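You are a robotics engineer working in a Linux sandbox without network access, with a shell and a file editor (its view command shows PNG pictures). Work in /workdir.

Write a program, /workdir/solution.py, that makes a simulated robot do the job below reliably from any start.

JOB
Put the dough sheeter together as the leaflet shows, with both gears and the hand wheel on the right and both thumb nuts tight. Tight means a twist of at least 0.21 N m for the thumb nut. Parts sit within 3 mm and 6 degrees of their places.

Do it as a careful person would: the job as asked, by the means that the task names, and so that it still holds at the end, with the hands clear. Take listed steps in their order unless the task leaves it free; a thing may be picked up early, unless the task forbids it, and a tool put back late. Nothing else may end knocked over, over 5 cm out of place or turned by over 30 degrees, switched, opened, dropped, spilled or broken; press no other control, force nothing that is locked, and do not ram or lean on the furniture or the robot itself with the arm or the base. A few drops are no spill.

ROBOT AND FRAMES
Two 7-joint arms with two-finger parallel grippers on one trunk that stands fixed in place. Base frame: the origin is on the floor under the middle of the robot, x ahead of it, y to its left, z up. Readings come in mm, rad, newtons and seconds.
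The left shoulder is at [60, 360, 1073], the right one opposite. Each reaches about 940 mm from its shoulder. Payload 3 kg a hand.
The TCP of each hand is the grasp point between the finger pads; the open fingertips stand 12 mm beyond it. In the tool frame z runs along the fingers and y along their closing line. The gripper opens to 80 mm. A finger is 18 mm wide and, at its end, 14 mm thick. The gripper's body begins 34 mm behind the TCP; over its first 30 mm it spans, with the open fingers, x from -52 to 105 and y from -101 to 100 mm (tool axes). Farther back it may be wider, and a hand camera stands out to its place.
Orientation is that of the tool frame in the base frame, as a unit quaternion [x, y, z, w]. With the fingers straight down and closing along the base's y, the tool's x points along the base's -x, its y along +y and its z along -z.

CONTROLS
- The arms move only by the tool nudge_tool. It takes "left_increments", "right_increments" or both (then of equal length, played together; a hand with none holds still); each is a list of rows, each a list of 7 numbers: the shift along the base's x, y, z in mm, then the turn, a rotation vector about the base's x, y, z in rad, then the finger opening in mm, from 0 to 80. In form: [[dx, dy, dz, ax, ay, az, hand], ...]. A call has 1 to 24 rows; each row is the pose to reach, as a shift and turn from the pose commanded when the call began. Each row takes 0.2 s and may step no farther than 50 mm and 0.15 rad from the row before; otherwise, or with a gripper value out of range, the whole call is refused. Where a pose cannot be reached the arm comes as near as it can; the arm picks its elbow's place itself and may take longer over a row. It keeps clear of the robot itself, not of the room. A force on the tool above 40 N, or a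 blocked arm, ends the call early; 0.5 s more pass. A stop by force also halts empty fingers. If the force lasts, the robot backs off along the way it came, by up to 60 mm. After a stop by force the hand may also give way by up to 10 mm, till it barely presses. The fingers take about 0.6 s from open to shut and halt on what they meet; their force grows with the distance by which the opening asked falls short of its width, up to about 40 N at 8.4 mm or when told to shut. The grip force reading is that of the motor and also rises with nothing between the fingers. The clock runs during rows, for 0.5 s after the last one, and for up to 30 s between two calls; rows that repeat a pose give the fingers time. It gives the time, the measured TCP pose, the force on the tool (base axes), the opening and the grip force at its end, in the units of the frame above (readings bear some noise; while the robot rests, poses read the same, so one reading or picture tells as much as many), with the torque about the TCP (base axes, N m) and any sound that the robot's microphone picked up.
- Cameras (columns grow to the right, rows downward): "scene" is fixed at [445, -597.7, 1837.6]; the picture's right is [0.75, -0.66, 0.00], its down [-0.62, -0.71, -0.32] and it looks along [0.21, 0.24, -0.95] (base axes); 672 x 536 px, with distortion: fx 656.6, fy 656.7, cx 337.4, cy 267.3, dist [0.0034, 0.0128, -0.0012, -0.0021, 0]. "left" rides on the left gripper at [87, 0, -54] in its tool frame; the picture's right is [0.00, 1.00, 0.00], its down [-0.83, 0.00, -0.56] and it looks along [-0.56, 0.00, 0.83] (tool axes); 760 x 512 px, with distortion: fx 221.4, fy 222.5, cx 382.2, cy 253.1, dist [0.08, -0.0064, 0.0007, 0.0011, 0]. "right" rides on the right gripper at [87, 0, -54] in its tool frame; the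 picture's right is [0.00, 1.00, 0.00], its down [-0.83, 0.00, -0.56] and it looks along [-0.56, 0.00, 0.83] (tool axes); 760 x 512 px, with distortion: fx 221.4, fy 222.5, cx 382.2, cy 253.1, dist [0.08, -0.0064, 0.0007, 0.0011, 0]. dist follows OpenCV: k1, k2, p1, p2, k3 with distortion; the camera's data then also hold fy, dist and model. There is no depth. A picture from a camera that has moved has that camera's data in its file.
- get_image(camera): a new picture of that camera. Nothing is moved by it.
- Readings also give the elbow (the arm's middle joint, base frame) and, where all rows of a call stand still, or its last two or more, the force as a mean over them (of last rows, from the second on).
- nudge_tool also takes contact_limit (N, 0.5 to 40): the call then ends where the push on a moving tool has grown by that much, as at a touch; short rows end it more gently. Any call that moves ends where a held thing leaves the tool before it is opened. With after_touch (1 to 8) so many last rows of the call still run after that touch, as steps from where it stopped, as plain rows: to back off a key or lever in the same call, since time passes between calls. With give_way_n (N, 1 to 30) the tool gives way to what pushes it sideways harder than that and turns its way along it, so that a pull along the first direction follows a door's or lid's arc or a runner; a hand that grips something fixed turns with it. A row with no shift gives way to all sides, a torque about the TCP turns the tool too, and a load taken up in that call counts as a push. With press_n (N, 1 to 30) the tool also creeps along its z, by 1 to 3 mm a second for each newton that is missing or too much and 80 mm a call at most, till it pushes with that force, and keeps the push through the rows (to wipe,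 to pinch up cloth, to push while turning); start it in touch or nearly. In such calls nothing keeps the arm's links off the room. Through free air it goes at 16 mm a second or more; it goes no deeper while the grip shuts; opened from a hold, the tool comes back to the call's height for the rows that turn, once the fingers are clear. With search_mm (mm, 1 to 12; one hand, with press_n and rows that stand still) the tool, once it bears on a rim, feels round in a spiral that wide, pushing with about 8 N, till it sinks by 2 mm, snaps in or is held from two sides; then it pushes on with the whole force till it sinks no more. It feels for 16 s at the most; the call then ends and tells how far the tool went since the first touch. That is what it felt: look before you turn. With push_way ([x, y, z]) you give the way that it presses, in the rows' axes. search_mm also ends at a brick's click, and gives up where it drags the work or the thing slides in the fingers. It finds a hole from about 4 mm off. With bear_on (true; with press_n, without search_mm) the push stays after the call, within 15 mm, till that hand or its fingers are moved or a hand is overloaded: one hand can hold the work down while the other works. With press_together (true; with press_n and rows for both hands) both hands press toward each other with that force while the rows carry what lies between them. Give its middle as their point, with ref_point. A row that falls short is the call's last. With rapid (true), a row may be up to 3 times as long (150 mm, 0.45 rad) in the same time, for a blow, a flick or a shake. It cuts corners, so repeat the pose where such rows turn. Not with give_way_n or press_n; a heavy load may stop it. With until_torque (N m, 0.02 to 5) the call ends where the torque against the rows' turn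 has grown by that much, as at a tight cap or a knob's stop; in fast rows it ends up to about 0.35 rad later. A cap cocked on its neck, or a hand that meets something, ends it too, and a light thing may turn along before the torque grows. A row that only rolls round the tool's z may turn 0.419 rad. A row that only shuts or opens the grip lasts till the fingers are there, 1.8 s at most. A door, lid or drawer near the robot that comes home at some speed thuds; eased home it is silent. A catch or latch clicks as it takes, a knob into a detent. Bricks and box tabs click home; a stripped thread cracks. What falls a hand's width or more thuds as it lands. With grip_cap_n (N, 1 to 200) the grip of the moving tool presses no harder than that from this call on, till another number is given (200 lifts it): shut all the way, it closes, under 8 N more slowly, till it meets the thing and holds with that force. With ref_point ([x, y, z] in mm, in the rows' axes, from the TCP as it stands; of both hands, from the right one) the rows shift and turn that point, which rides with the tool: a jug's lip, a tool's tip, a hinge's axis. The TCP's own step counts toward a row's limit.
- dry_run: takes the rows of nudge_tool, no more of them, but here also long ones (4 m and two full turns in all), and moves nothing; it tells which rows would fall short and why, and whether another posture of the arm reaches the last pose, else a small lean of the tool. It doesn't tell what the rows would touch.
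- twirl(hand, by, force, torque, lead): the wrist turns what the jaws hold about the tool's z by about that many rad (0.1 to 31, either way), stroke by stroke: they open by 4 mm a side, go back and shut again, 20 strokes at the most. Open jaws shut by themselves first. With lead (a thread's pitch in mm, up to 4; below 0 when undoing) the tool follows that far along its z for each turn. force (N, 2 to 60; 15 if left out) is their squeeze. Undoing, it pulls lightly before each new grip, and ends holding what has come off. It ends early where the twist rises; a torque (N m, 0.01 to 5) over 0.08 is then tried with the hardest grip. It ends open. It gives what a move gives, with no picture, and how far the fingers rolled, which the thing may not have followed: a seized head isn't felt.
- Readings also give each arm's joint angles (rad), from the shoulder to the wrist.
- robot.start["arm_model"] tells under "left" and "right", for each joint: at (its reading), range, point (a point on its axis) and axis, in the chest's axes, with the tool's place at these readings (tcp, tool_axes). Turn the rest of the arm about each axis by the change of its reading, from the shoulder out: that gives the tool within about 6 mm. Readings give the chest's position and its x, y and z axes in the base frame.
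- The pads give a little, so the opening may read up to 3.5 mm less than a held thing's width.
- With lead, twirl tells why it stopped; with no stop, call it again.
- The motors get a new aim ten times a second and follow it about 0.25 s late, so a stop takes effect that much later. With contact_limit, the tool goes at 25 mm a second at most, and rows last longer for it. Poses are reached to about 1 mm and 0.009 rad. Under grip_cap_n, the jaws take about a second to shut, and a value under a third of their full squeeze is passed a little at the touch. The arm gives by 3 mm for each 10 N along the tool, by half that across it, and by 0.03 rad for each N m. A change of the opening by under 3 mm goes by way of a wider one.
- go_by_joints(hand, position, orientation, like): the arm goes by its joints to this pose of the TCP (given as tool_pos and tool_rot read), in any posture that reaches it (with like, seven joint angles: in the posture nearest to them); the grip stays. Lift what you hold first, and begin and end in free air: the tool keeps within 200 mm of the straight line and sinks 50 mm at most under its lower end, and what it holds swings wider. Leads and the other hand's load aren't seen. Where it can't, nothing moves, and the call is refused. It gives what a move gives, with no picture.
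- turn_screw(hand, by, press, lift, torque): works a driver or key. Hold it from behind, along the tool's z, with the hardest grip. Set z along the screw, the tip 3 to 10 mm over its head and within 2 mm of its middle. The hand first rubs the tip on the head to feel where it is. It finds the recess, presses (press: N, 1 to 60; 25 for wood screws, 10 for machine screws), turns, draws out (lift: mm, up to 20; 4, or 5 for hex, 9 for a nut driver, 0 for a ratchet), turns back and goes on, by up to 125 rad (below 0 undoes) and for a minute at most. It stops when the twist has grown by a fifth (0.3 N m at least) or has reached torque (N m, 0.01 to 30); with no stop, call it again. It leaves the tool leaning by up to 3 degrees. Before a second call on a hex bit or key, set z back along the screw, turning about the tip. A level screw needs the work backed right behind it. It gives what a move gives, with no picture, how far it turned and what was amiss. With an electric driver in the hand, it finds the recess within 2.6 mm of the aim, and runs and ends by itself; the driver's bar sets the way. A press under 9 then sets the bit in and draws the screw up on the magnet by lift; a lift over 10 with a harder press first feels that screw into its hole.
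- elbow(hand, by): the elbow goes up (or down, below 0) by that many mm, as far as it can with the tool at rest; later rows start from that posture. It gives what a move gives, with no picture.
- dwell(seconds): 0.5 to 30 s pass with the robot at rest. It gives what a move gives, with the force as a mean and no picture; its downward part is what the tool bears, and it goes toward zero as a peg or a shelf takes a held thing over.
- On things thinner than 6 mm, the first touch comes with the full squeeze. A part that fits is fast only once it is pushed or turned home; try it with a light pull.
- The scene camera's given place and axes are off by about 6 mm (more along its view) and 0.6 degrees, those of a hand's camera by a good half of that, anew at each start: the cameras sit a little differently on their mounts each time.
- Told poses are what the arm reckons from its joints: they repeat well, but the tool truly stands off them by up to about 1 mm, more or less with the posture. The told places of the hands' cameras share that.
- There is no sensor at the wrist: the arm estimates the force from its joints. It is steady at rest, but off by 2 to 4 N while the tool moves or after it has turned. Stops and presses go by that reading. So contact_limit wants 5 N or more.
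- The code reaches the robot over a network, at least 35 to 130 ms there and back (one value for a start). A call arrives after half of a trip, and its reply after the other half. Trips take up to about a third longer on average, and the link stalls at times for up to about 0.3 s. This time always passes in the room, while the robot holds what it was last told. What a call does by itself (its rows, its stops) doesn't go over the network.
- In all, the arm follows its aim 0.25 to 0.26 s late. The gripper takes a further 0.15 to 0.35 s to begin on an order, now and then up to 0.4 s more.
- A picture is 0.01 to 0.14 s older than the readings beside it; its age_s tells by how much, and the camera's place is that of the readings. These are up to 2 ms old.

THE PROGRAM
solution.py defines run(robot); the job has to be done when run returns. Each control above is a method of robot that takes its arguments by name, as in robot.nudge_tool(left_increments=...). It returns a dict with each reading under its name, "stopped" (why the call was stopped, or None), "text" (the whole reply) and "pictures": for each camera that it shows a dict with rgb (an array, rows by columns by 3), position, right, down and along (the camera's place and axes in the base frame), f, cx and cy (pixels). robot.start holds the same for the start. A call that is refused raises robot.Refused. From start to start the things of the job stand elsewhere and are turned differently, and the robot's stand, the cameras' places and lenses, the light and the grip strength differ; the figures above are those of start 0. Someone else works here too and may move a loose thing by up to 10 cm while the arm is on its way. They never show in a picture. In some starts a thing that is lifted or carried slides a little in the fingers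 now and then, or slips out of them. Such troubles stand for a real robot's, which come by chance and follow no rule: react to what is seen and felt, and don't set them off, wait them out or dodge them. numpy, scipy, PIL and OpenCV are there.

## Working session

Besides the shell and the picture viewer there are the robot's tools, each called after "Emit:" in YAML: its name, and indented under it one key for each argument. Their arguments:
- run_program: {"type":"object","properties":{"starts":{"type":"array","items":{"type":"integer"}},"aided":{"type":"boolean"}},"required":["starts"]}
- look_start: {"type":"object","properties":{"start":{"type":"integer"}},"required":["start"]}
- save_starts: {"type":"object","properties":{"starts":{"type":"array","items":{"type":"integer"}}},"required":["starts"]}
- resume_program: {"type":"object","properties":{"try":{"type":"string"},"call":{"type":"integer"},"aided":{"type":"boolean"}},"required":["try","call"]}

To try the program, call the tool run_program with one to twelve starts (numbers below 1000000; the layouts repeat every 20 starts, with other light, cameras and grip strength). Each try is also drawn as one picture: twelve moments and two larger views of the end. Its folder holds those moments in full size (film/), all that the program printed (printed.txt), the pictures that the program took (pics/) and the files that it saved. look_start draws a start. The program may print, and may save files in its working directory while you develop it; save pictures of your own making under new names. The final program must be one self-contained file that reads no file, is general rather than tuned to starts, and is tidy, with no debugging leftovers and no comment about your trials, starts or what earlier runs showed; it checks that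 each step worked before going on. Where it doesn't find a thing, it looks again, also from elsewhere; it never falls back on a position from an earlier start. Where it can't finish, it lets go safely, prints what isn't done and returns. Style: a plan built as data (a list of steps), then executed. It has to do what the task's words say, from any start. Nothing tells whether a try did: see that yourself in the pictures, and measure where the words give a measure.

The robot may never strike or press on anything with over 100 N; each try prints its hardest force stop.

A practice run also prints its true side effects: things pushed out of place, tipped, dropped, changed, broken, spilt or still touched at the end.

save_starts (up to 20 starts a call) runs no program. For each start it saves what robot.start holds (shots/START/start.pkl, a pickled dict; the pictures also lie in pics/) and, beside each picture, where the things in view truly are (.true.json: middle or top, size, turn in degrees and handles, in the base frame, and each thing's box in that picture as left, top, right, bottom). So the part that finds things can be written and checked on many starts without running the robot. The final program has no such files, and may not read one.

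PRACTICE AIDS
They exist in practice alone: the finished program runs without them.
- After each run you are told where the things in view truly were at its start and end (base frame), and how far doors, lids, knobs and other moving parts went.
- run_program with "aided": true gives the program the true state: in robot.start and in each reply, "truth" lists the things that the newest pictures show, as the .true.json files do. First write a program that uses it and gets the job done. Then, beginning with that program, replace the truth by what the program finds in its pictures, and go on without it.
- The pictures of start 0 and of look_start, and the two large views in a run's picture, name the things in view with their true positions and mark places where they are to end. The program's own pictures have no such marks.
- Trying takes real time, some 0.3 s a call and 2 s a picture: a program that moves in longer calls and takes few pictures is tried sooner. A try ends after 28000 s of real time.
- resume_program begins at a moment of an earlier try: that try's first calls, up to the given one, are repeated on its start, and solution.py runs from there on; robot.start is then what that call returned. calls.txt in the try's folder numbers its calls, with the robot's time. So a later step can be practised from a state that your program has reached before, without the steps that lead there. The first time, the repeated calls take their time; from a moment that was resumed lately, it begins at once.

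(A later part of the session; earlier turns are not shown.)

View /tmp/m.png

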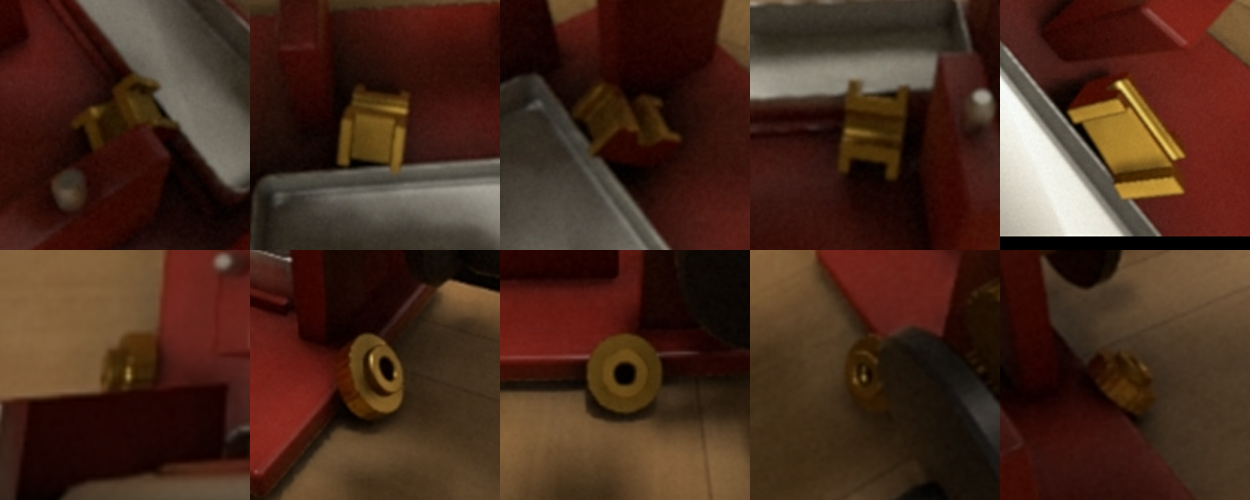

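```bash
cd /workdir && wc -l src/*.py
```

```text
   83 src/10_head.py
  342 src/20_shapes.py
  136 src/30_vision.py
  181 src/34_fit.py
  137 src/36_find.py
  190 src/40_arm.py
  128 src/50_room.py
  259 src/60_plan.py
  467 src/70_job.py
 1923 total
```

```bash
cd /workdir && cat src/10_head.py src/20_shapes.py
```

```text
"""Puts the dough sheeter together as its leaflet shows.

Lengths are in mm. A pose is a 4 x 4 matrix. The frame's own x points to its right (the gear
side) and its y to its back, as seen from the feed plate.
"""
import contextlib
import copy
import functools
import itertools
from collections import Counter, namedtuple

import cv2
import numpy as np
from scipy.spatial import ConvexHull
from scipy.spatial.distance import cdist
from scipy.spatial.transform import Rotation


class Trouble(Exception):
    """A step did not go as it should."""


# ---------------------------------------------------------------- poses

def shift(x=0.0, y=0.0, z=0.0):
    pose = np.eye(4)
    pose[:3, 3] = x, y, z
    return pose


def spin(vector):
    pose = np.eye(4)
    pose[:3, :3] = cv2.Rodrigues(np.array(vector, float))[0]
    return pose


def turn(axis, degrees):
    return spin(np.eye(3)["xyz".index(axis)] * np.radians(degrees))


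def inverse(pose):
    back = np.eye(4)
    back[:3, :3] = pose[:3, :3].T
    back[:3, 3] = -pose[:3, 3] @ pose[:3, :3]
    return back


def apply(pose, points):
    return np.asarray(points, float) @ pose[:3, :3].T + pose[:3, 3]


def step_between(start, end):
    """Shift and rotation vector, in base axes, that lead from one pose to the other."""
    rotation = Rotation.from_matrix(end[:3, :3] @ start[:3, :3].T)
    return np.concatenate([end[:3, 3] - start[:3, 3], rotation.as_rotvec()])


def stepped(pose, step):
    moved = spin(step[3:]) @ pose
    moved[:3, 3] = pose[:3, 3] + step[:3]
    return moved


def length(vectors):
    return np.sqrt(np.sum(np.square(vectors), axis=-1))


def unit(vectors):
    return vectors / (length(vectors)[..., None] + 1e-12)


def gap(start, end):
    """Distance (mm) and angle (degrees) between two poses."""
    step = step_between(start, end)
    return length(step[:3]), np.degrees(length(step[3:]))


def heading(tool):
    """By how many degrees a hand that points down is turned about the vertical."""
    return np.degrees(np.arctan2(-tool[0, 1], tool[1, 1]))


DOWN = turn("y", 180)


# ---------------------------------------------------------------- shapes

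class Shape:
    """A rigid thing: convex solids that hide and collide, and the edges that a camera sees.

    Its lies are its poses on the table, the first being the right way up. Its twins are the turns
    after which it serves just as well. Its floor is the height at which a fallen part may lie on it.
    """

    def __init__(self, name, tint, spacing):
        self.name, self.tint, self.spacing = name, tint, spacing
        self.solids, self.rods = [], []
        self.points, self.tangents, self.skin = (np.zeros((0, 3)),) * 3
        self.lies, self.perches, self.floor = [np.eye(4)], [], None
        self.yaws, self.yaw_doubt, self.place_doubt = range(0, 180, 12), 10, 5
        self.twins = [np.eye(4), turn("z", 180)]

    def solid(self, corners, tint=None):
        corners = np.array(corners, float)
        planes = np.unique(ConvexHull(corners).equations.round(4), axis=0)
        self.solids.append((corners, planes, tint or self.tint))
        self.claim(corners)

    def claim(self, corners):
        """Adds a convex body to the skin: the points by which gaps are measured."""
        pitch, skin = 1.5 * self.spacing, [corners]
        for a, b, c in corners[ConvexHull(corners).simplices]:
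            shares = np.linspace(0, 1, int(max(length(b - a), length(c - b)) / pitch) + 2)
            u, v = (grid.reshape(-1, 1) for grid in np.meshgrid(shares, shares))
            skin.append(a + u * (b - a + v * (c - b)))
        skin = np.concatenate(skin)
        spread = np.unique((skin / pitch).round(), axis=0, return_index=True)[1]
        self.skin = np.concatenate([self.skin, corners, [corners.mean(0)], skin[spread]])
        self.middle = (self.skin.min(0) + self.skin.max(0)) / 2
        self.half = self.skin.max(0) - self.middle
        self.radius = length(self.skin - self.middle).max()

    def shares(self, extent):
        count = max(1, int(extent / self.spacing))
        return (np.arange(count)[:, None] + 0.5) / count

    def edge(self, points, tangents):
        self.points = np.concatenate([self.points, points])
        self.tangents = np.concatenate([self.tangents, np.broadcast_to(tangents, points.shape)])

    def path(self, *corners):
        corners = np.array(corners, float)
        for a, b in zip(corners, corners[1:]):
            self.edge(a + self.shares(length(b - a)) * (b - a), unit(b - a))

    def ring(self, centre, axis, radius, first=0, sweep=360):
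        u, v = np.roll(np.eye(3), -axis, 0)[1:]
        arc = np.radians(sweep) * max(radius, 4 * self.spacing)
        angles = np.radians(first + sweep * self.shares(arc))
        cos, sin = np.cos(angles), np.sin(angles)
        self.edge(centre + radius * (cos * u + sin * v), cos * v - sin * u)

    def block(self, xs, ys, zs):
        self.solid(list(itertools.product(xs, ys, zs)))

    def box(self, xs, ys, zs):
        self.block(xs, ys, zs)
        rim = [(xs[i], ys[j]) for i, j in ((0, 0), (1, 0), (1, 1), (0, 1), (0, 0))]
        for z in zs:
            self.path(*[(x, y, z) for x, y in rim])
        for x, y in rim[1:]:
            self.path((x, y, zs[0]), (x, y, zs[1]))

    def rod(self, foot, axis, extent, radius, rims=(0, 1), tint=None):
        along, u, v = np.roll(np.eye(3), -axis, 0)
        ends = np.array([foot, foot + along * extent])
        angles = np.linspace(0, 2 * np.pi, 20, endpoint=False)[:, None]
        self.solid(np.concatenate(ends[:, None] + radius * (np.cos(angles) * u + np.sin(angles) * v)), tint)
        self.rods.append((foot + self.shares(extent) * extent * along, along, radius))
        for end in rims:
            self.ring(ends[end], axis, radius)

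    def may_tumble(self, *turns):
        """Adds the ways in which it may lie after a fall."""
        for rotation in itertools.starmap(turn, turns):
            self.lies.append(shift(z=abs(rotation[2, :3]) @ self.half) @ rotation @ shift(*-self.middle))

    def attach(self, other, place):
        """Takes on the solids and edges of another shape that sits at that place."""
        for corners, _, tint in other.solids:
            self.solid(corners + place, tint)
        self.edge(other.points + place, other.tangents)
        self.rods += [(centres + place, along, radius) for centres, along, radius in other.rods]

    def outline(self, eye):
        """Points and tangents of all edges, with the sides of round parts as the eye sees them."""
        points, tangents = [self.points], [self.tangents]
        for centres, along, radius in self.rods:
            toward = eye - centres[0] - along * ((eye - centres[0]) @ along)
            cos = min(radius / length(toward), 1)
            aside = np.sqrt(1 - cos ** 2) * np.cross(along, unit(toward))
            points += [centres + radius * (cos * unit(toward) + side * aside) for side in BOTH]
            tangents.append(np.tile(along, (2 * len(centres), 1)))
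        return np.concatenate(points), np.concatenate(tangents)

    def hides(self, points, eye, swell=-0.2):
        """Which points lie behind the shape for this eye."""
        hidden = np.zeros(len(points), bool)
        near = length(np.cross(unit(points - eye), self.middle - eye)) < self.radius + 2
        for _, planes, _ in self.solids if near.any() else ():
            start = points[near] @ planes[:, :3].T + planes[:, 3] - swell
            rise = (eye - points[near]) @ planes[:, :3].T + 1e-9
            crossing = -start / rise
            enters = np.where(rise < 0, crossing, 0).max(1, initial=0)
            hidden[near] |= enters < np.where(rise >= 0, crossing, 1).min(1, initial=1)
        return hidden

    def distance(self, points, ample):
        """How near the nearest point comes, up to what is ample; below 0 where it is inside."""
        points = points[(abs(points - self.middle) < self.half + ample).all(1)]
        if not len(points):
            return ample
        return min(ample, *((planes[:, :3] @ points.T + planes[:, 3:]).max(0).min() for _, planes, _ in self.solids))


BOTH, AMPLE = (-1, 1), 20.0
TINTS = RED, YELLOW, PALE, DARK = "red", "yellow", "pale", "dark"
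WALL_X, SLOT_Y, STUD_Y, PIN_Y, FEED_Y = 90, 35, 7, 63, -45
BASE_TOP, SLOT_FOOT, FEED_TOP, POST_TOP, STUD_TOP = 15.5, 49.5, 82.5, 131, 161
CRADLE = 46


def frame_shape():
    shape = Shape("sheeter frame", RED, 4)
    shape.yaws, shape.floor = range(0, 360, 10), BASE_TOP
    shape.box((-112.5, 112.5), (-84.4, 84.4), (0, BASE_TOP))
    for side in BOTH:
        faces = [side * WALL_X - 6.7, side * WALL_X + 6.7]
        for end in BOTH:
            profile = [(SLOT_Y + end * y, z) for y, z in (
                (45.7, BASE_TOP), (41.85, POST_TOP - 0.2), (14.5, POST_TOP - 0.2), (12.75, POST_TOP - 3.5),
                (12.75, SLOT_FOOT), (12.75, BASE_TOP))]
            shape.solid([(x, y, z) for x in faces for y, z in profile])
            for y, z in profile[:5]:
                shape.path(*[(x, y, z) for x in faces])
            for x in faces:
                shape.path((x, SLOT_Y, BASE_TOP), *[(x, y, z) for y, z in profile[:5]], (x, SLOT_Y, SLOT_FOOT))
        shape.block(faces, (SLOT_Y - 14, SLOT_Y + 14), (BASE_TOP, SLOT_FOOT))
        shape.box((side * 45.5, side * 58.5), (-72.3, -17.7), (BASE_TOP, FEED_TOP))
        shape.block((-70, 70), (SLOT_Y + side * 31, SLOT_Y + side * 34), (BASE_TOP, BASE_TOP + 5))
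        shape.rod((side * WALL_X, STUD_Y, POST_TOP), 2, 29.5, 4, (0,), PALE)
        shape.rod((side * WALL_X, PIN_Y, POST_TOP), 2, 10, 4, (0,), PALE)
        shape.rod((side * WALL_X, PIN_Y, POST_TOP + 13), 2, 1, 2.4, (), PALE)
        shape.rod((side * 52, FEED_Y, FEED_TOP), 2, 6, 4, (0,), PALE)
        shape.rod((side * 52, FEED_Y, FEED_TOP + 10.4), 2, 1, 2.1, (), PALE)
    return shape


def bearing_shape(colour, tint, height, seat_below, seat_above):
    shape = Shape(colour + " bearing", tint, 1.6)
    shape.yaw_doubt, seat = 90, 6.35
    shape.block((-11.45, 11.45), (-12, 12), (seat * seat_below, height - seat * seat_above))
    for side in BOTH:
        shape.block((-11.45, 11.45), (side * seat, side * 12), (0, height))
        for z, notched, first in ((0.1, seat_below, 0), (height - 0.2, seat_above, 180)):
            rim = [(0, 12), (7.65, 12), (7.65, 17.85), (11.45, 17.85), (11.45, seat * notched)]
            if notched:
                shape.ring((side * 11.45, 0, z), 0, seat, first, 180)
            for end in BOTH:
                shape.path(*[(side * x, end * y, z) for x, y in rim + [(0, seat)] * notched])
        for end in BOTH:
            shape.block((side * 7.65, side * 11.45), (end * 11, end * 17.85), (0, height))
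            for x, y in rim[1:4]:
                shape.path((side * x, end * y, 0), (side * x, end * y, height))
    shape.may_tumble(("x", 90), ("y", 90))
    if seat_below != seat_above:
        shape.may_tumble(("x", -90), ("y", -90), ("x", 180))
    return shape


def roller_shape(name, with_wheel):
    shape = Shape(name, PALE, 3)
    shape.yaws = range(0, 360, 6)
    shape.twins = [turn("x", roll) for roll in (0, 15, -15)]
    shape.perches = [shift(z=CRADLE)]
    shape.lies = [shift(z=27) @ turn("y", -5.2) if with_wheel else shift(z=20.3)]
    shape.rod((-76.8, 0, 0), 0, 153.6, 20)
    shape.rod((-105, 0, 0), 0, 28.2, 6, (0,))
    shape.rod((76.8, 0, 0), 0, 29, 6, ())
    shape.rod((105.8, 0, 0), 0, 9.4, 20.3, tint=YELLOW)
    if with_wheel:
        shape.rod((122, 0, 0), 0, 9, 37.8, tint=DARK)
        shape.claim(shape.solids[-1][0] + (31, 0, 0))  # wherever the handle may stand
    return shape


def tray_shape():
    shape = Shape("flour tray", PALE, 3)
    shape.floor = 2
    shape.block((-73, 73), (-27, 27), (0, 2))
    for side in BOTH:
        shape.block((side * 73, side * 74.6), (-27, 27), (0, 19.8))
        shape.block((-73, 73), (side * 27, side * 28.6), (0, 19.8))
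        shape.path((side * 74.6, -23, 19.8), (side * 74.6, 23, 19.8))
        shape.path((-69, side * 28.6, 19.8), (69, side * 28.6, 19.8))
    return shape


def bar_shape():
    shape = Shape("cap bar", PALE, 2)
    shape.box((-10.9, 10.9), (-41.9, 41.9), (0, 9.9))
    for end, z in itertools.product(BOTH, (0, 9.9)):
        shape.ring((0, end * 28, z), 2, 4.65)
    shape.may_tumble(("y", 90))
    return shape


def nut_shape():
    shape = Shape("thumb nut", YELLOW, 1.5)
    shape.yaws, shape.yaw_doubt = [0], 1
    shape.twins = [turn("z", yaw) for yaw in range(0, 360, 30)]
    shape.rod((0, 0, 4), 2, 9.8, 14.7)
    shape.rod((0, 0, 0), 2, 4, 9, (0,))
    for z in (0, 13.8):
        shape.ring((0, 0, z), 2, 4.65)
    shape.may_tumble(("x", 90), ("x", -90), ("x", 180))
    return shape


def plate_shape():
    shape = Shape("feed plate", PALE, 3)
    shape.yaws, shape.floor = range(0, 180, 6), 3.5
    shape.block((-76, 76), (-52, 52), (0, 3.5))
    for side in BOTH:
        shape.box((side * 73, side * 75.9), (-52, 52), (3.5, 19.9))
        shape.path((-73, side * 52, 3.5), (73, side * 52, 3.5))
        shape.ring((side * 52, 0, 3.5), 2, 4.55)
    return shape


def leaflet_shape():
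    shape = Shape("leaflet", PALE, 8)
    shape.yaws, shape.place_doubt = range(-120, -59, 3), 40
    corners = [(-210, 146, 265), (-210, 0, 1), (210, 0, 1), (210, 146, 265)]
    shape.solid(corners + [(x, y + 3, 0) for x, y, _ in corners])
    shape.path(*corners)
    return shape


def bag_shape():
    shape = Shape("semolina bag", YELLOW, 7)
    shape.box((-48, 48), (-35, 35), (0, 150))
    return shape


def rest_shape():
    shape = Shape("roller rest", YELLOW, 5)
    shape.floor = 10
    for side in BOTH:
        cheek = (side * 85, side * 95)
        shape.block(cheek, (-62, 62), (10, 39))
        shape.box(cheek, (-30, 30), (10, 48))
    shape.box((-100, 100), (-75, 75), (0, 10))
    return shape


def finger_shape():
    """One finger in the tool's axes, with its pad at y = 0."""
    shape = Shape("finger", DARK, 6)
    shape.block((-9, 9), (0, 14), (-6, 12))
    shape.solid([(x, y, z) for x in (-11, 11)
                 for y, z in ((7, -4), (15, -4), (27, -22), (27, -36), (9, -36))])
    return shape


def palm_shape():
    shape = Shape("palm", PALE, 12)
    shape.block((-20, 20), (-102, 102), (-75, -33))
    return shape


def wrist_shape():
    """What lies behind and beside the palm: plug, camera, its strut and the last link."""
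    shape = Shape("wrist", PALE, 12)
    shape.solid([(side * x, end * 102, z) for side in BOTH for end in BOTH for x, z in ((20, -65), (28, -97))])
    shape.block((-53, -20), (-18, 18), (-80, -45.5))
    shape.solid([(x, side * 14, z) for side in BOTH for x, z in ((75, -60), (93, -49), (110, -73), (93, -85))])
    shape.block((20, 85), (-14, 14), (-97, -68))
    shape.rod((0, 0, -260), 2, 163, 46)
    return shape


FRAME, TRAY, BAR, NUT, PLATE = frame_shape(), tray_shape(), bar_shape(), nut_shape(), plate_shape()
BRASS = bearing_shape("brass", YELLOW, 18, False, True)
WHITE = bearing_shape("white", PALE, 41, True, True)
BLACK = bearing_shape("black", DARK, 21, True, False)
WHEEL_ROLLER, PLAIN_ROLLER = roller_shape("wheel roller", True), roller_shape("plain roller", False)
LEAFLET, FINGER, PALM, WRIST = leaflet_shape(), finger_shape(), palm_shape(), wrist_shape()
BAG, REST = bag_shape(), rest_shape()
ROLLERS, SMALL = (WHEEL_ROLLER, PLAIN_ROLLER), (BRASS, WHITE, BLACK, BAR, NUT)


class Thing:
    """A shape at a pose. The score tells how well the pictures bear it out."""

    def __init__(self, shape, pose, score=0.0):
        self.shape, self.pose, self.score = shape, pose, score

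    def skin(self):
        return apply(self.pose, self.shape.skin)

    def hides(self, points, eye, swell):
        back = inverse(self.pose)
        return self.shape.hides(apply(back, points), apply(back, eye), swell)

    def centre(self):
        return apply(self.pose, self.shape.middle)

    def lie(self):
        return max(self.shape.lies, key=lambda lie: lie[2, :3] @ self.pose[2, :3])

    def is_upright(self):
        return self.lie() is self.shape.lies[0]

    def is_propped(self):
        return self.shape not in ROLLERS and self.lie()[2, :3] @ self.pose[2, :3] < 0.99

    def stance(self):
        """How it is set on the table: as it lies, or just as tilted as it is propped."""
        return shift(*-self.centre()[:2], -self.skin()[:, 2].min()) @ self.pose if self.is_propped() else self.lie()

    def moved(self, motion):
        return Thing(self.shape, motion @ self.pose, self.score)

    def distance(self, other):
        """The gap to another thing, up to AMPLE; below 0 where they overlap."""
        if length(self.centre() - other.centre()) > self.shape.radius + other.shape.radius + AMPLE:
            return AMPLE
        return min(one.shape.distance(apply(inverse(one.pose) @ two.pose, two.shape.skin), AMPLE)
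                   for one, two in ((self, other), (other, self)))


def gripper(tool, opening):
    fingers = [Thing(FINGER, tool @ turn("z", yaw) @ shift(y=opening / 2)) for yaw in (0, 180)]
    return fingers + [Thing(PALM, tool)]
```

```bash
cd /workdir && cat src/30_vision.py src/34_fit.py src/36_find.py
```

```text
# ---------------------------------------------------------------- pictures

TABLE_Z, TABLE_DEPTH, TABLE_WIDTH = 740.0, 675.0, 1080.0
Table = namedtuple("Table", "front back right left")
MOUNT = np.array([[0, -0.8271, -0.5621, 86.9], [1, 0, 0, 0], [0, -0.5621, 0.8271, -53.3], [0, 0, 0, 1]])


def ramp(values, none, full):
    return np.clip((values - none) / (full - none), 0, 1)


def sample(image, pixels, method=cv2.INTER_LINEAR):
    pixels = np.clip(pixels, -99, 9999).astype(np.float32)
    return cv2.remap(image, pixels[..., 0], pixels[..., 1], method, borderMode=cv2.BORDER_REPLICATE)


def table_grid(xs, ys, z=TABLE_Z):
    return np.stack(np.meshgrid(xs, ys, [z], indexing="ij"), -1)[:, :, 0]


class Picture:
    """An image with its camera. That of a hand knows where the fingers block the view."""

    def __init__(self, data, opening=None):
        self.rgb = np.asarray(data["rgb"])
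        self.focal = np.array([data["f"], data.get("fy", data["f"])])
        self.centre = np.array([data["cx"], data["cy"]])
        self.lens = np.array(data.get("dist", np.zeros(5)), float)
        self.told = shift(*data["position"])
        self.told[:3, :3] = Rotation.from_matrix(
            np.column_stack([data["right"], data["down"], data["along"]])).as_matrix()
        self.tool = self.told @ inverse(MOUNT)
        self.gripper = [] if opening is None else gripper(self.tool, opening)
        self.correct(np.eye(4))

    @functools.lru_cache(maxsize=8)
    def filtered(self):
        """The smoothed image, the products of its slopes, and the size of its grain."""
        rough = np.sqrt(self.rgb.astype(np.float32) + 4) * 16
        tone = cv2.GaussianBlur(rough, (0, 0), 0.8)
        across, down = (cv2.Sobel(tone, cv2.CV_32F, *order, scale=1 / 8) for order in ((1, 0), (0, 1)))
        slopes = [cv2.transform(a * b, np.ones((1, 3))) for a, b in ((across, across), (across, down), (down, down))]
        grain = float(np.median(length(np.diff(tone[::4], axis=1))))
        return tone, cv2.GaussianBlur(cv2.merge(slopes), (0, 0), 0.7), max(1.5, grain)

    def correct(self, offset):
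        """Puts the camera where it truly sits, given its offset from the told pose."""
        self.pose = self.told @ offset
        self.eye = self.pose[:3, 3]

    def project(self, points, pose=None):
        pose = self.pose if pose is None else pose
        local = (points - pose[:3, 3]) @ pose[:3, :3]
        depth = np.maximum(local[..., 2], length(local[..., :2]) / 2.5 + 1e-6)
        x, y = local[..., 0] / depth, local[..., 1] / depth
        k1, k2, p1, p2, k3 = self.lens
        r2 = x * x + y * y
        gain = 1 + r2 * (k1 + r2 * (k2 + r2 * k3)) + 2 * (p1 * y + p2 * x)
        return np.stack([x * gain + p2 * r2, y * gain + p1 * r2], -1) * self.focal + self.centre

    def shows(self, points, blockers=()):
        pixels = self.project(points)
        seen = ((pixels > 3) & (pixels < np.array(self.rgb.shape[1::-1]) - 4)).all(-1)
        for blocker in [*self.gripper, *blockers]:
            seen[seen] = ~blocker.hides(points[seen], self.eye, 1.0 if blocker in self.gripper else -0.2)
        return seen

    def support(self, points, normals):
        """From 0 to 1: how clearly an edge with that normal runs through each point."""
        _, slopes, grain = self.filtered()
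        xx, xy, yy = np.moveaxis(sample(slopes, self.project(points)), -1, 0)
        square = xx * normals[:, 0] ** 2 + 2 * xy * normals[:, 0] * normals[:, 1] + yy * normals[:, 1] ** 2
        return ramp(np.sqrt(abs(square)) - np.sqrt(abs(xx + yy - square)), 0.4 * grain, 3 + grain)

    def colours(self):
        """Per pixel: log red/green, log green/blue and log green."""
        logs = np.log(cv2.GaussianBlur(self.rgb.astype(np.float32), (0, 0), 0.9) + 4)
        return np.dstack([logs[..., 0] - logs[..., 1], logs[..., 1] - logs[..., 2], logs[..., 1]])

    def open_view(self, blockers=()):
        """1 at the pixels that show the room, 0 at the hand, the blockers and the picture's rim."""
        view = np.zeros(self.rgb.shape[:2], np.uint8)
        view[1:430 if self.gripper else -1, 1:-1] = 1
        for blocker in [*self.gripper[:2], *blockers]:
            for corners, _, _ in blocker.shape.solids:
                hull = cv2.convexHull(self.project(apply(blocker.pose, corners)).astype(np.int32))
                cv2.fillConvexPoly(view, hull, 0)
                cv2.polylines(view, [hull], True, 0, 14 if blocker.shape is FINGER else 3)
        return view

    def colours_at(self, points):
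        """The colours seen toward a grid of points, and which of those are in view."""
        pixels = self.project(points)
        return sample(self.colours(), pixels), sample(self.open_view(), pixels, cv2.INTER_NEAREST) > 0

    def tints(self, table):
        """Per pixel, from 0 to 255: how much it differs from the table top toward each of the TINTS."""
        top, seen = self.colours_at(table_grid(np.arange(table.front, table.back, 6),
                                               np.arange(table.right, table.left, 6)))
        colours = self.colours()
        red, yellow, _ = np.moveaxis(colours - wood_colour(top[seen]).astype(np.float32), -1, 0)
        around = cv2.medianBlur((colours[::4, ::4, 2] * 45).astype(np.uint8), 45)
        dark = cv2.resize(around, red.shape[::-1]) / np.float32(45) - colours[..., 2]
        pale = ramp(-red - yellow, 0.12, 0.32)
        return cv2.convertScaleAbs(np.dstack([
            ramp(red - 0.3 * yellow, 0.15, 0.35), ramp(yellow, 0.15, 0.4), pale,
            np.maximum(ramp(dark, 0.45, 0.95), pale * ramp(dark, -0.1, 0.3))]), alpha=255)


def wood_colour(colours):
    """The colour of the table top among colours that mostly are of it."""
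    wood = np.array([0.26, 0.44, 4.5])
    for spread in (0.15, 0.1, 0.07, 0.07):
        alike = (abs(colours - wood) < (spread, 1.3 * spread, 1.0)).all(-1)
        if alike.sum() > 50:
            wood = np.median(colours[alike], 0)
    return wood


def find_table(pictures):
    """The rectangle of the table's size that holds the most wood."""
    pitch = 5
    xs, ys = np.arange(100, 1300, pitch), np.arange(-1000, 800, pitch)
    grid = table_grid(xs, ys)
    ahead = (abs(grid[..., 0] - 620) < 200) & (abs(grid[..., 1]) < 400)
    votes = np.zeros(grid.shape[:2], np.float32)
    for picture in pictures:
        colours, seen = picture.colours_at(grid)
        colours = colours - wood_colour(colours[seen & ahead])
        wooden = (abs(colours[..., 0] - 0.01) < 0.055) & (abs(colours[..., 1] - 0.03) < 0.13)
        votes += seen * np.where(wooden & (colours[..., 2] > -0.6), 1.0, -0.5)
    window = np.ones((int(TABLE_DEPTH / pitch), int(TABLE_WIDTH / pitch)), np.float32)
    column, row = cv2.minMaxLoc(cv2.matchTemplate(votes, window, cv2.TM_CCORR))[3]
    return Table(xs[row], xs[row] + TABLE_DEPTH, ys[column], ys[column] + TABLE_WIDTH)


# ---------------------------------------------------------------- fitting shapes to pictures

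def spans(x=0, y=0, z=0, about_x=0, about_y=0, about_z=0):
    """How far a pose may be off, given in mm and degrees."""
    return np.array([x, y, z, *np.radians([about_x, about_y, about_z])], float)


def motion(basis, step):
    return basis @ stepped(np.eye(4), step) @ inverse(basis)


def edges_in_view(thing, picture, blockers):
    """The edge points that the picture shows, their normals in it, and their weights."""
    points, tangents = thing.shape.outline(apply(inverse(thing.pose), picture.eye))
    points, tangents = apply(thing.pose, points), tangents @ thing.pose[:3, :3].T
    seen = picture.shows(points, [thing, *blockers])
    points, tangents = points[seen], tangents[seen]
    along = picture.project(points + tangents) - picture.project(points)
    return points, unit(along)[:, ::-1] * (-1, 1), np.minimum(length(along) * thing.shape.spacing / 2.5, 1)


def edge_score(thing, pictures, blockers):
    """The share of the edges in view that the pictures bear out."""
    found, sought = 0.0, 5.0
    for picture in pictures:
        points, normals, weights = edges_in_view(thing, picture, blockers)
        if len(points):
            found += picture.support(points[None], normals)[0] @ weights
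            sought += weights.sum()
    return found / sought


def stray_edges(picture, known):
    """Per pixel, from 0 to 1: how clearly it shows an edge that none of the known things has."""
    _, slopes, grain = picture.filtered()
    stray = ramp(np.sqrt(slopes[..., 0] + slopes[..., 2]), grain + 1, grain + 5)
    for thing in known:
        points, normals, _ = edges_in_view(thing, picture, known)
        for pixel, along in zip(picture.project(points), normals[:, ::-1] * (5, -5)):
            cv2.polylines(stray, [np.int32([pixel - along, pixel + along])], False, 0, 5)
    return stray


def by_score(things):
    return sorted(things, key=lambda thing: -thing.score)


def search(thing, pictures, blockers, basis, span):
    """The best pose on a grid round the given one."""
    pitch = 2 * min(length(picture.eye - thing.centre()) / picture.focal[0] for picture in pictures)
    counts = np.ceil(span / pitch * np.repeat([1, thing.shape.radius], 3)).astype(int)
    steps = np.array(list(itertools.product(*(np.linspace(-s, s, 2 * n + 1) for s, n in zip(span, counts)))))
    rotations = basis[:3, :3] @ Rotation.from_rotvec(steps[:, 3:]).as_matrix()
    scores = np.full(len(steps), 1e-6)
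    for picture in pictures:
        edges = edges_in_view(thing, picture, blockers)
        points, normals, weights = (values[::len(values) // 120 + 1] for values in edges)
        local = apply(inverse(basis), points)
        for first in range(0, len(steps) * bool(len(points)), 1000):
            batch = slice(first, first + 1000)
            moved = local @ rotations[batch].transpose(0, 2, 1) + apply(basis, steps[batch, None, :3])
            scores[batch] += picture.support(moved, normals) @ weights
    scores *= 1 - 0.04 * length(steps / (span + 1e-9))
    return thing.moved(motion(basis, steps[scores.argmax()]))


def match_edges(thing, picture, blockers, reach):
    """Per edge point: pixels to the edge in the picture, their change per mm, and a weight."""
    points, normals, weights = edges_in_view(thing, picture, blockers)
    if not len(points):
        return points, weights, points, weights
    tone, _, grain = picture.filtered()
    pixels, offsets = picture.project(points), np.arange(-reach - 1.5, reach + 1.6, 0.5)
    across = pixels[:, None] + offsets[:, None] * normals[:, None]
    profiles = sum(sample(tone, across + aside * normals[:, None, ::-1] * (1, -1), cv2.INTER_CUBIC)
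                   for aside in (-1.2, 0, 1.2)) / 3
    slope = length(profiles[:, 2:] - profiles[:, :-2])
    before, here, after = slope[:, :-2], slope[:, 1:-1], slope[:, 2:]
    merit = ((here > before) & (here >= after)) * here * np.exp(-(offsets[2:-2] / reach) ** 2)
    best = np.arange(len(points)), merit.argmax(1)
    bend = np.minimum(before[best] - 2 * here[best] + after[best], -1e-3)
    misses = offsets[2:-2][best[1]] + np.clip(0.25 * (before[best] - after[best]) / bend, -0.5, 0.5)
    rates = np.column_stack([((picture.project(points + 0.1 * axis) - pixels) * normals).sum(1) / 0.1
                             for axis in np.eye(3)])
    return points, misses, rates, weights * (merit[best] > 0) * ramp(here[best], grain, 8 + grain)


def levers(points, rates, basis):
    """How the misses change with the six motions in the axes of the basis."""
    rates = rates @ basis[:3, :3]
    return np.hstack([rates, np.cross(apply(inverse(basis), points), rates)])


def robust_step(slopes, misses, weights, reach, so_far):
    """Least squares that disregards stray matches; the unknowns count in their usual errors."""
    step = np.zeros(len(so_far))
    for _ in range(8):
        weighted = slopes.T * weights / (1 + (3 * (misses - slopes @ step) / reach) ** 2) ** 2
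        step = np.linalg.solve(weighted @ slopes + np.eye(len(step)), weighted @ misses - so_far)
    return step


def refine(thing, pictures, blockers, basis, span):
    """Draws the thing onto the edges next to its own."""
    total, fitted = np.zeros(6), thing
    for reach in (3, 2, 1.5):
        matches = [match_edges(fitted, picture, blockers, reach) for picture in pictures]
        points, misses, rates, weights = map(np.concatenate, zip(*matches))
        total += robust_step(levers(points, rates, basis) * span, misses, weights, reach, total)
        fitted = thing.moved(motion(basis, total * span))
    fitted.score = edge_score(fitted, pictures, blockers)
    return fitted


def fit_standing(thing, pictures, blockers, distance, angle):
    """Fits a thing that stands on the table and may be off by so many mm and degrees."""
    centre, fits = shift(*thing.centre()), []
    sectors = int(np.ceil(angle / 10))
    span = spans(distance, distance, about_z=angle / sectors)
    for yaw in np.linspace(-angle, angle, 2 * sectors + 1)[1::2]:
        near = search(thing.moved(centre @ turn("z", yaw) @ inverse(centre)), pictures, blockers, centre, span)
        near.score = edge_score(near, pictures, blockers)
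        fits.append(near)
    fits = [refine(near, pictures, blockers, shift(*near.centre()), span) for near in by_score(fits)[:2]]
    return by_score(fits)[0]


def fit_propped(thing, pictures, blockers):
    """Fits a thing that may lie tilted, with one edge on something else."""
    for span in (spans(z=7, about_x=18, about_y=18), spans(4, 4, about_z=12)) * 2:
        thing = search(thing, pictures, blockers, shift(*thing.centre()), span)
    return refine(thing, pictures, blockers, shift(*thing.centre()), spans(3, 3, 3, 8, 8, 8))


def fit_raised(thing, pictures, blockers):
    """The best fit of a part that would have stuck short of its place, level or at one end."""
    long = thing.shape.half[:2].argmax()
    middle, tilt = thing.pose @ shift(*thing.shape.middle), np.degrees(7 / max(thing.shape.half[long], 40))
    misfits = [shift(z=z) for z in (5, 11)] + [shift(z=5.5) @ turn("yx"[long], side * tilt) for side in BOTH]
    return by_score(fit_standing(thing.moved(middle @ misfit @ inverse(middle)), pictures, blockers, 2, 3)
                    for misfit in misfits)[0]


def fit_held(thing, picture, blockers):
    """Fits a thing in the fingers. The more it would have slid or turned, the clearer that has to show."""
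    tool, loose = picture.tool, thing.shape is not NUT
    upright, sinking = shift(*tool[:3, 3]), spans(z=8)
    sliding, settling = spans(x=6 * loose, z=6, about_y=7), spans(2 * loose, 0.2, 2, 0.7, 3, 0.5)
    theories = [(0, np.eye(4), tool, spans(), settling / 40), (0.03, np.eye(4), upright, sinking, sinking),
                (0.07, np.eye(4), tool, sliding, settling)]
    theories += [(0.2, turn("y", tilt), tool, sliding, settling) for tilt in (14, -14, 28, -28)]
    theories.append((0.12, np.eye(4), tool, spans(z=3, about_x=15), spans(1, 0.5, 2, 3, 1, 0.5)))
    best, best_merit = thing, -1
    for odds, tilt, basis, coarse, fine in theories:
        if best_merit < 0.95 - odds:
            near = search(thing.moved(tool @ tilt @ inverse(tool)), [picture], blockers, basis, coarse)
            fit = refine(near, [picture], blockers, basis, fine)
            if fit.score - odds > best_merit:
                best, best_merit = fit, fit.score - odds
    return best


def calibrate(frame, pictures):
    """How a hand's camera sits off its told pose, and the frame's pose, from views of several sides."""
    span = np.concatenate([spans(10, 10, 0.3, about_z=3), spans(4, 4, 4, 0.7, 0.7, 0.7)])
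    slopes, misses, weights = [], [], []
    for picture in pictures:
        picture.correct(np.eye(4))
        seen = fit_standing(frame, [picture], [], 14, 3)
        for _ in range(3):
            seen = refine(seen, [picture], [], shift(*seen.centre()), spans(5, 5, 5, 1, 1, 2))
        points, _, rates, weight = match_edges(seen, picture, [], 1.5)
        expected = apply(frame.pose @ inverse(seen.pose), points)
        slopes.append(np.hstack([levers(points, rates, frame.pose), -levers(points, rates, picture.pose)]))
        misses.append(((points - expected) * rates).sum(1))
        weights.append(weight)
    step = span * robust_step(np.concatenate(slopes) * span, np.concatenate(misses), np.concatenate(weights),
                              12, np.zeros(12))
    return stepped(np.eye(4), step[6:]), motion(frame.pose, step[:6] * (1, 1, 0, 1, 1, 1)) @ frame.pose


# ---------------------------------------------------------------- finding things

class Chart:
    """The tints that the pictures show on level planes over the table."""

    PITCH = 3

    def __init__(self, pictures, table, blockers):
        self.xs = np.arange(table.front, table.back, self.PITCH)
        self.ys = np.arange(table.right, table.left, self.PITCH)
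        self.pictures, self.layers = pictures, {}
        self.views = [(picture.tints(table), picture.open_view(blockers)) for picture in pictures]

    def layer(self, height):
        if height not in self.layers:
            grid, sums, weights = table_grid(self.xs, self.ys, TABLE_Z + height), 0, 0.05
            for picture, (tints, view) in zip(self.pictures, self.views):
                pixels, distances = picture.project(grid), length(grid - picture.eye)
                steep = (picture.eye[2] - TABLE_Z) / distances
                weight = (sample(view, pixels, cv2.INTER_NEAREST) * (300 * steep / distances) ** 2)[..., None]
                sums, weights = sums + weight * sample(tints, pixels), weights + weight
            self.layers[height] = dict(zip(TINTS, cv2.split((sums / weights / 255).astype(np.float32))))
        return self.layers[height]

    def likeness(self, shape, pose):
        """Per cell: how much more the shape's tints show inside its outline than round it."""
        half = int((shape.radius + length(shape.middle[:2])) / self.PITCH) + 8
        solids = [(apply(pose, corners), tint) for corners, _, tint in shape.solids]

        def cover(chosen):
            mask = np.zeros((2 * half + 1,) * 2, np.float32)
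            for corners in chosen:
                cells = (corners[:, 1::-1] / self.PITCH + half).round().astype(np.int32)
                cv2.fillConvexPoly(mask, cv2.convexHull(cells), 1)
            return mask

        whole = cover(corners for corners, _ in solids)
        halo = cv2.dilate(whole, cv2.getStructuringElement(cv2.MORPH_ELLIPSE, (9, 9))) - whole
        foot, top = solids[0][0][:, 2].min(), solids[0][0][:, 2].max()
        total, weights = 0, 0
        for share, tint in itertools.product((0.3, 1), TINTS):
            height = int(foot + share * min(top - foot, 40))
            inside = cover(c for c, own in solids if own == tint and c[:, 2].min() - 1 <= height <= c[:, 2].max())
            if inside.any():
                kernel, weight = inside / inside.sum() - halo / halo.sum(), inside.sum() ** 0.3
                total += weight * cv2.filter2D(self.layer(height)[tint], -1, kernel, borderType=cv2.BORDER_CONSTANT)
                weights += weight
        return total / weights

    def guesses(self, shape, count):
        """The likeliest places of the shape."""
        peaks, guesses, lies = [], [], shape.lies[:1] + shape.perches
        for (kind, lie), yaw in itertools.product(enumerate(lies), shape.yaws):
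            likeness = self.likeness(shape, turn("z", yaw) @ lie)
            tops = (likeness >= cv2.dilate(likeness, np.ones((9, 9)))) & (likeness > max(0.04, 0.3 * likeness.max()))
            peaks += [(likeness[i, j], kind, self.xs[i], self.ys[j], yaw) for i, j in np.argwhere(tops)]
        for peak in sorted(peaks, reverse=True):
            if len(guesses) < count and all(
                    (abs(np.subtract(peak, other))[1:] > (0, 14, 14, 45 if shape.yaw_doubt < 90 else 360)).any()
                    for other in guesses):
                guesses.append(peak)
        return [Thing(shape, shift(x, y, TABLE_Z) @ turn("z", yaw) @ lies[kind], likeness)
                for likeness, kind, x, y, yaw in guesses]

    def guesses_on_things(self, shape, known):
        """Places on the floors of the known things where the pictures show more than there should be."""
        strays, guesses = [cv2.convertScaleAbs(stray_edges(picture, known), alpha=255) for picture in self.pictures], []
        for thing in (thing for thing in known if thing.shape.floor):
            xs, ys = (np.arange(5 - half, half - 4, self.PITCH) for half in thing.shape.half[:2])
            floor = apply(thing.pose, table_grid(xs, ys, thing.shape.floor))
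            grid, sums, weights = floor + (0, 0, 10), 0, 0
            for picture, stray in zip(self.pictures, strays):
                weight = picture.shows(grid, known) * 300 / length(grid - picture.eye)
                sums, weights = sums + weight * sample(stray, picture.project(grid)) / 255, weights + weight
            oddness = cv2.GaussianBlur(sums / (weights + 2), (0, 0), 2.5)
            tops = (oddness >= cv2.dilate(oddness, np.ones((9, 9)))) & (oddness > 0.1)
            guesses += [Thing(shape, shift(*floor[i, j]), oddness[i, j]) for i, j in np.argwhere(tops)]
        return by_score(guesses)

    def best_views(self, thing, known, count=3):
        probes = thing.skin()[::len(thing.shape.skin) // 20 + 1]

        def worth(picture):
            sight = picture.eye - thing.centre()
            return picture.shows(probes, known).mean() * sight[2] / (sight @ sight)

        return sorted(self.pictures, key=worth)[-count:]

    def confirm(self, guess, known):
        """The guess fitted to the edges in the pictures that show it best."""
        shape = guess.shape
        return fit_standing(guess, self.best_views(guess, known), known,
                            shape.place_doubt + shape.radius / 25, shape.yaw_doubt)

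    def confirm_fallen(self, guess, known):
        """The same for a part that may lie any way up."""
        views, near = self.best_views(guess, known, 5), [thing for thing in known if thing.distance(guess) < AMPLE]
        fits = [fit_standing(Thing(guess.shape, guess.pose @ lie), views, known, 9, 90) for lie in guess.shape.lies]
        for propped in [fit_propped(fit, views, known) for fit in by_score(fits)[:3] if near and fit.score > 0.35]:
            propped.score -= 0.06
            fits.append(propped)
        return by_score(fits)[0]

    def sightings(self, shape, known, fallen):
        """Pairs of a guess and what it turns out to be, the likeliest first."""
        free = [guess for guess in self.guesses(shape, 40)
                if all(guess.distance(thing) > (-8 if fallen else -3) for thing in known)]
        if fallen and shape in SMALL:
            yield from ((guess, self.confirm_fallen(guess, known)) for guess in free[:6])
            for guess in self.guesses_on_things(shape, known)[:4]:
                yield guess, self.confirm_fallen(guess, known)
        else:
            for guess in free[:12 if shape in SMALL else 16 if shape is LEAFLET else 5]:
                yield guess, self.confirm(guess, known)

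    def find(self, wanted, known, least=0.5, fallen=False):
        """Things of the wanted shapes, at most one for each mention, where no known thing is."""
        wanted, found, sightings = list(wanted), [], []
        for shape in dict.fromkeys(wanted):
            for guess, thing in self.sightings(shape, known, fallen):
                sightings.append((guess, thing))
                if len(wanted) == 1 and thing.score > (0.72 if fallen else 0.9):
                    break
        for _, thing in sorted(sightings, key=lambda pair: -np.sqrt(pair[0].score) * pair[1].score):
            if thing.shape in wanted and thing.score > least and all(thing.distance(other) > -1 for other in found):
                wanted.remove(thing.shape)
                found.append(thing)
        return found

    def find_rest(self, known):
        """The rest has the table's colour, so it is sought under the rollers that lie on it."""
        cradled = [thing for thing in known if thing.shape in ROLLERS and thing.pose[2, 3] > TABLE_Z + CRADLE - 3]
        guesses = [Thing(REST, roller.pose @ shift(0, side * 42, -CRADLE)) for roller in cradled for side in BOTH]
        best = by_score(self.confirm(guess, known) for guess in guesses or self.guesses(REST, 8))[:1]
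        return [rest for rest in best if guesses or rest.score > 0.3]
```

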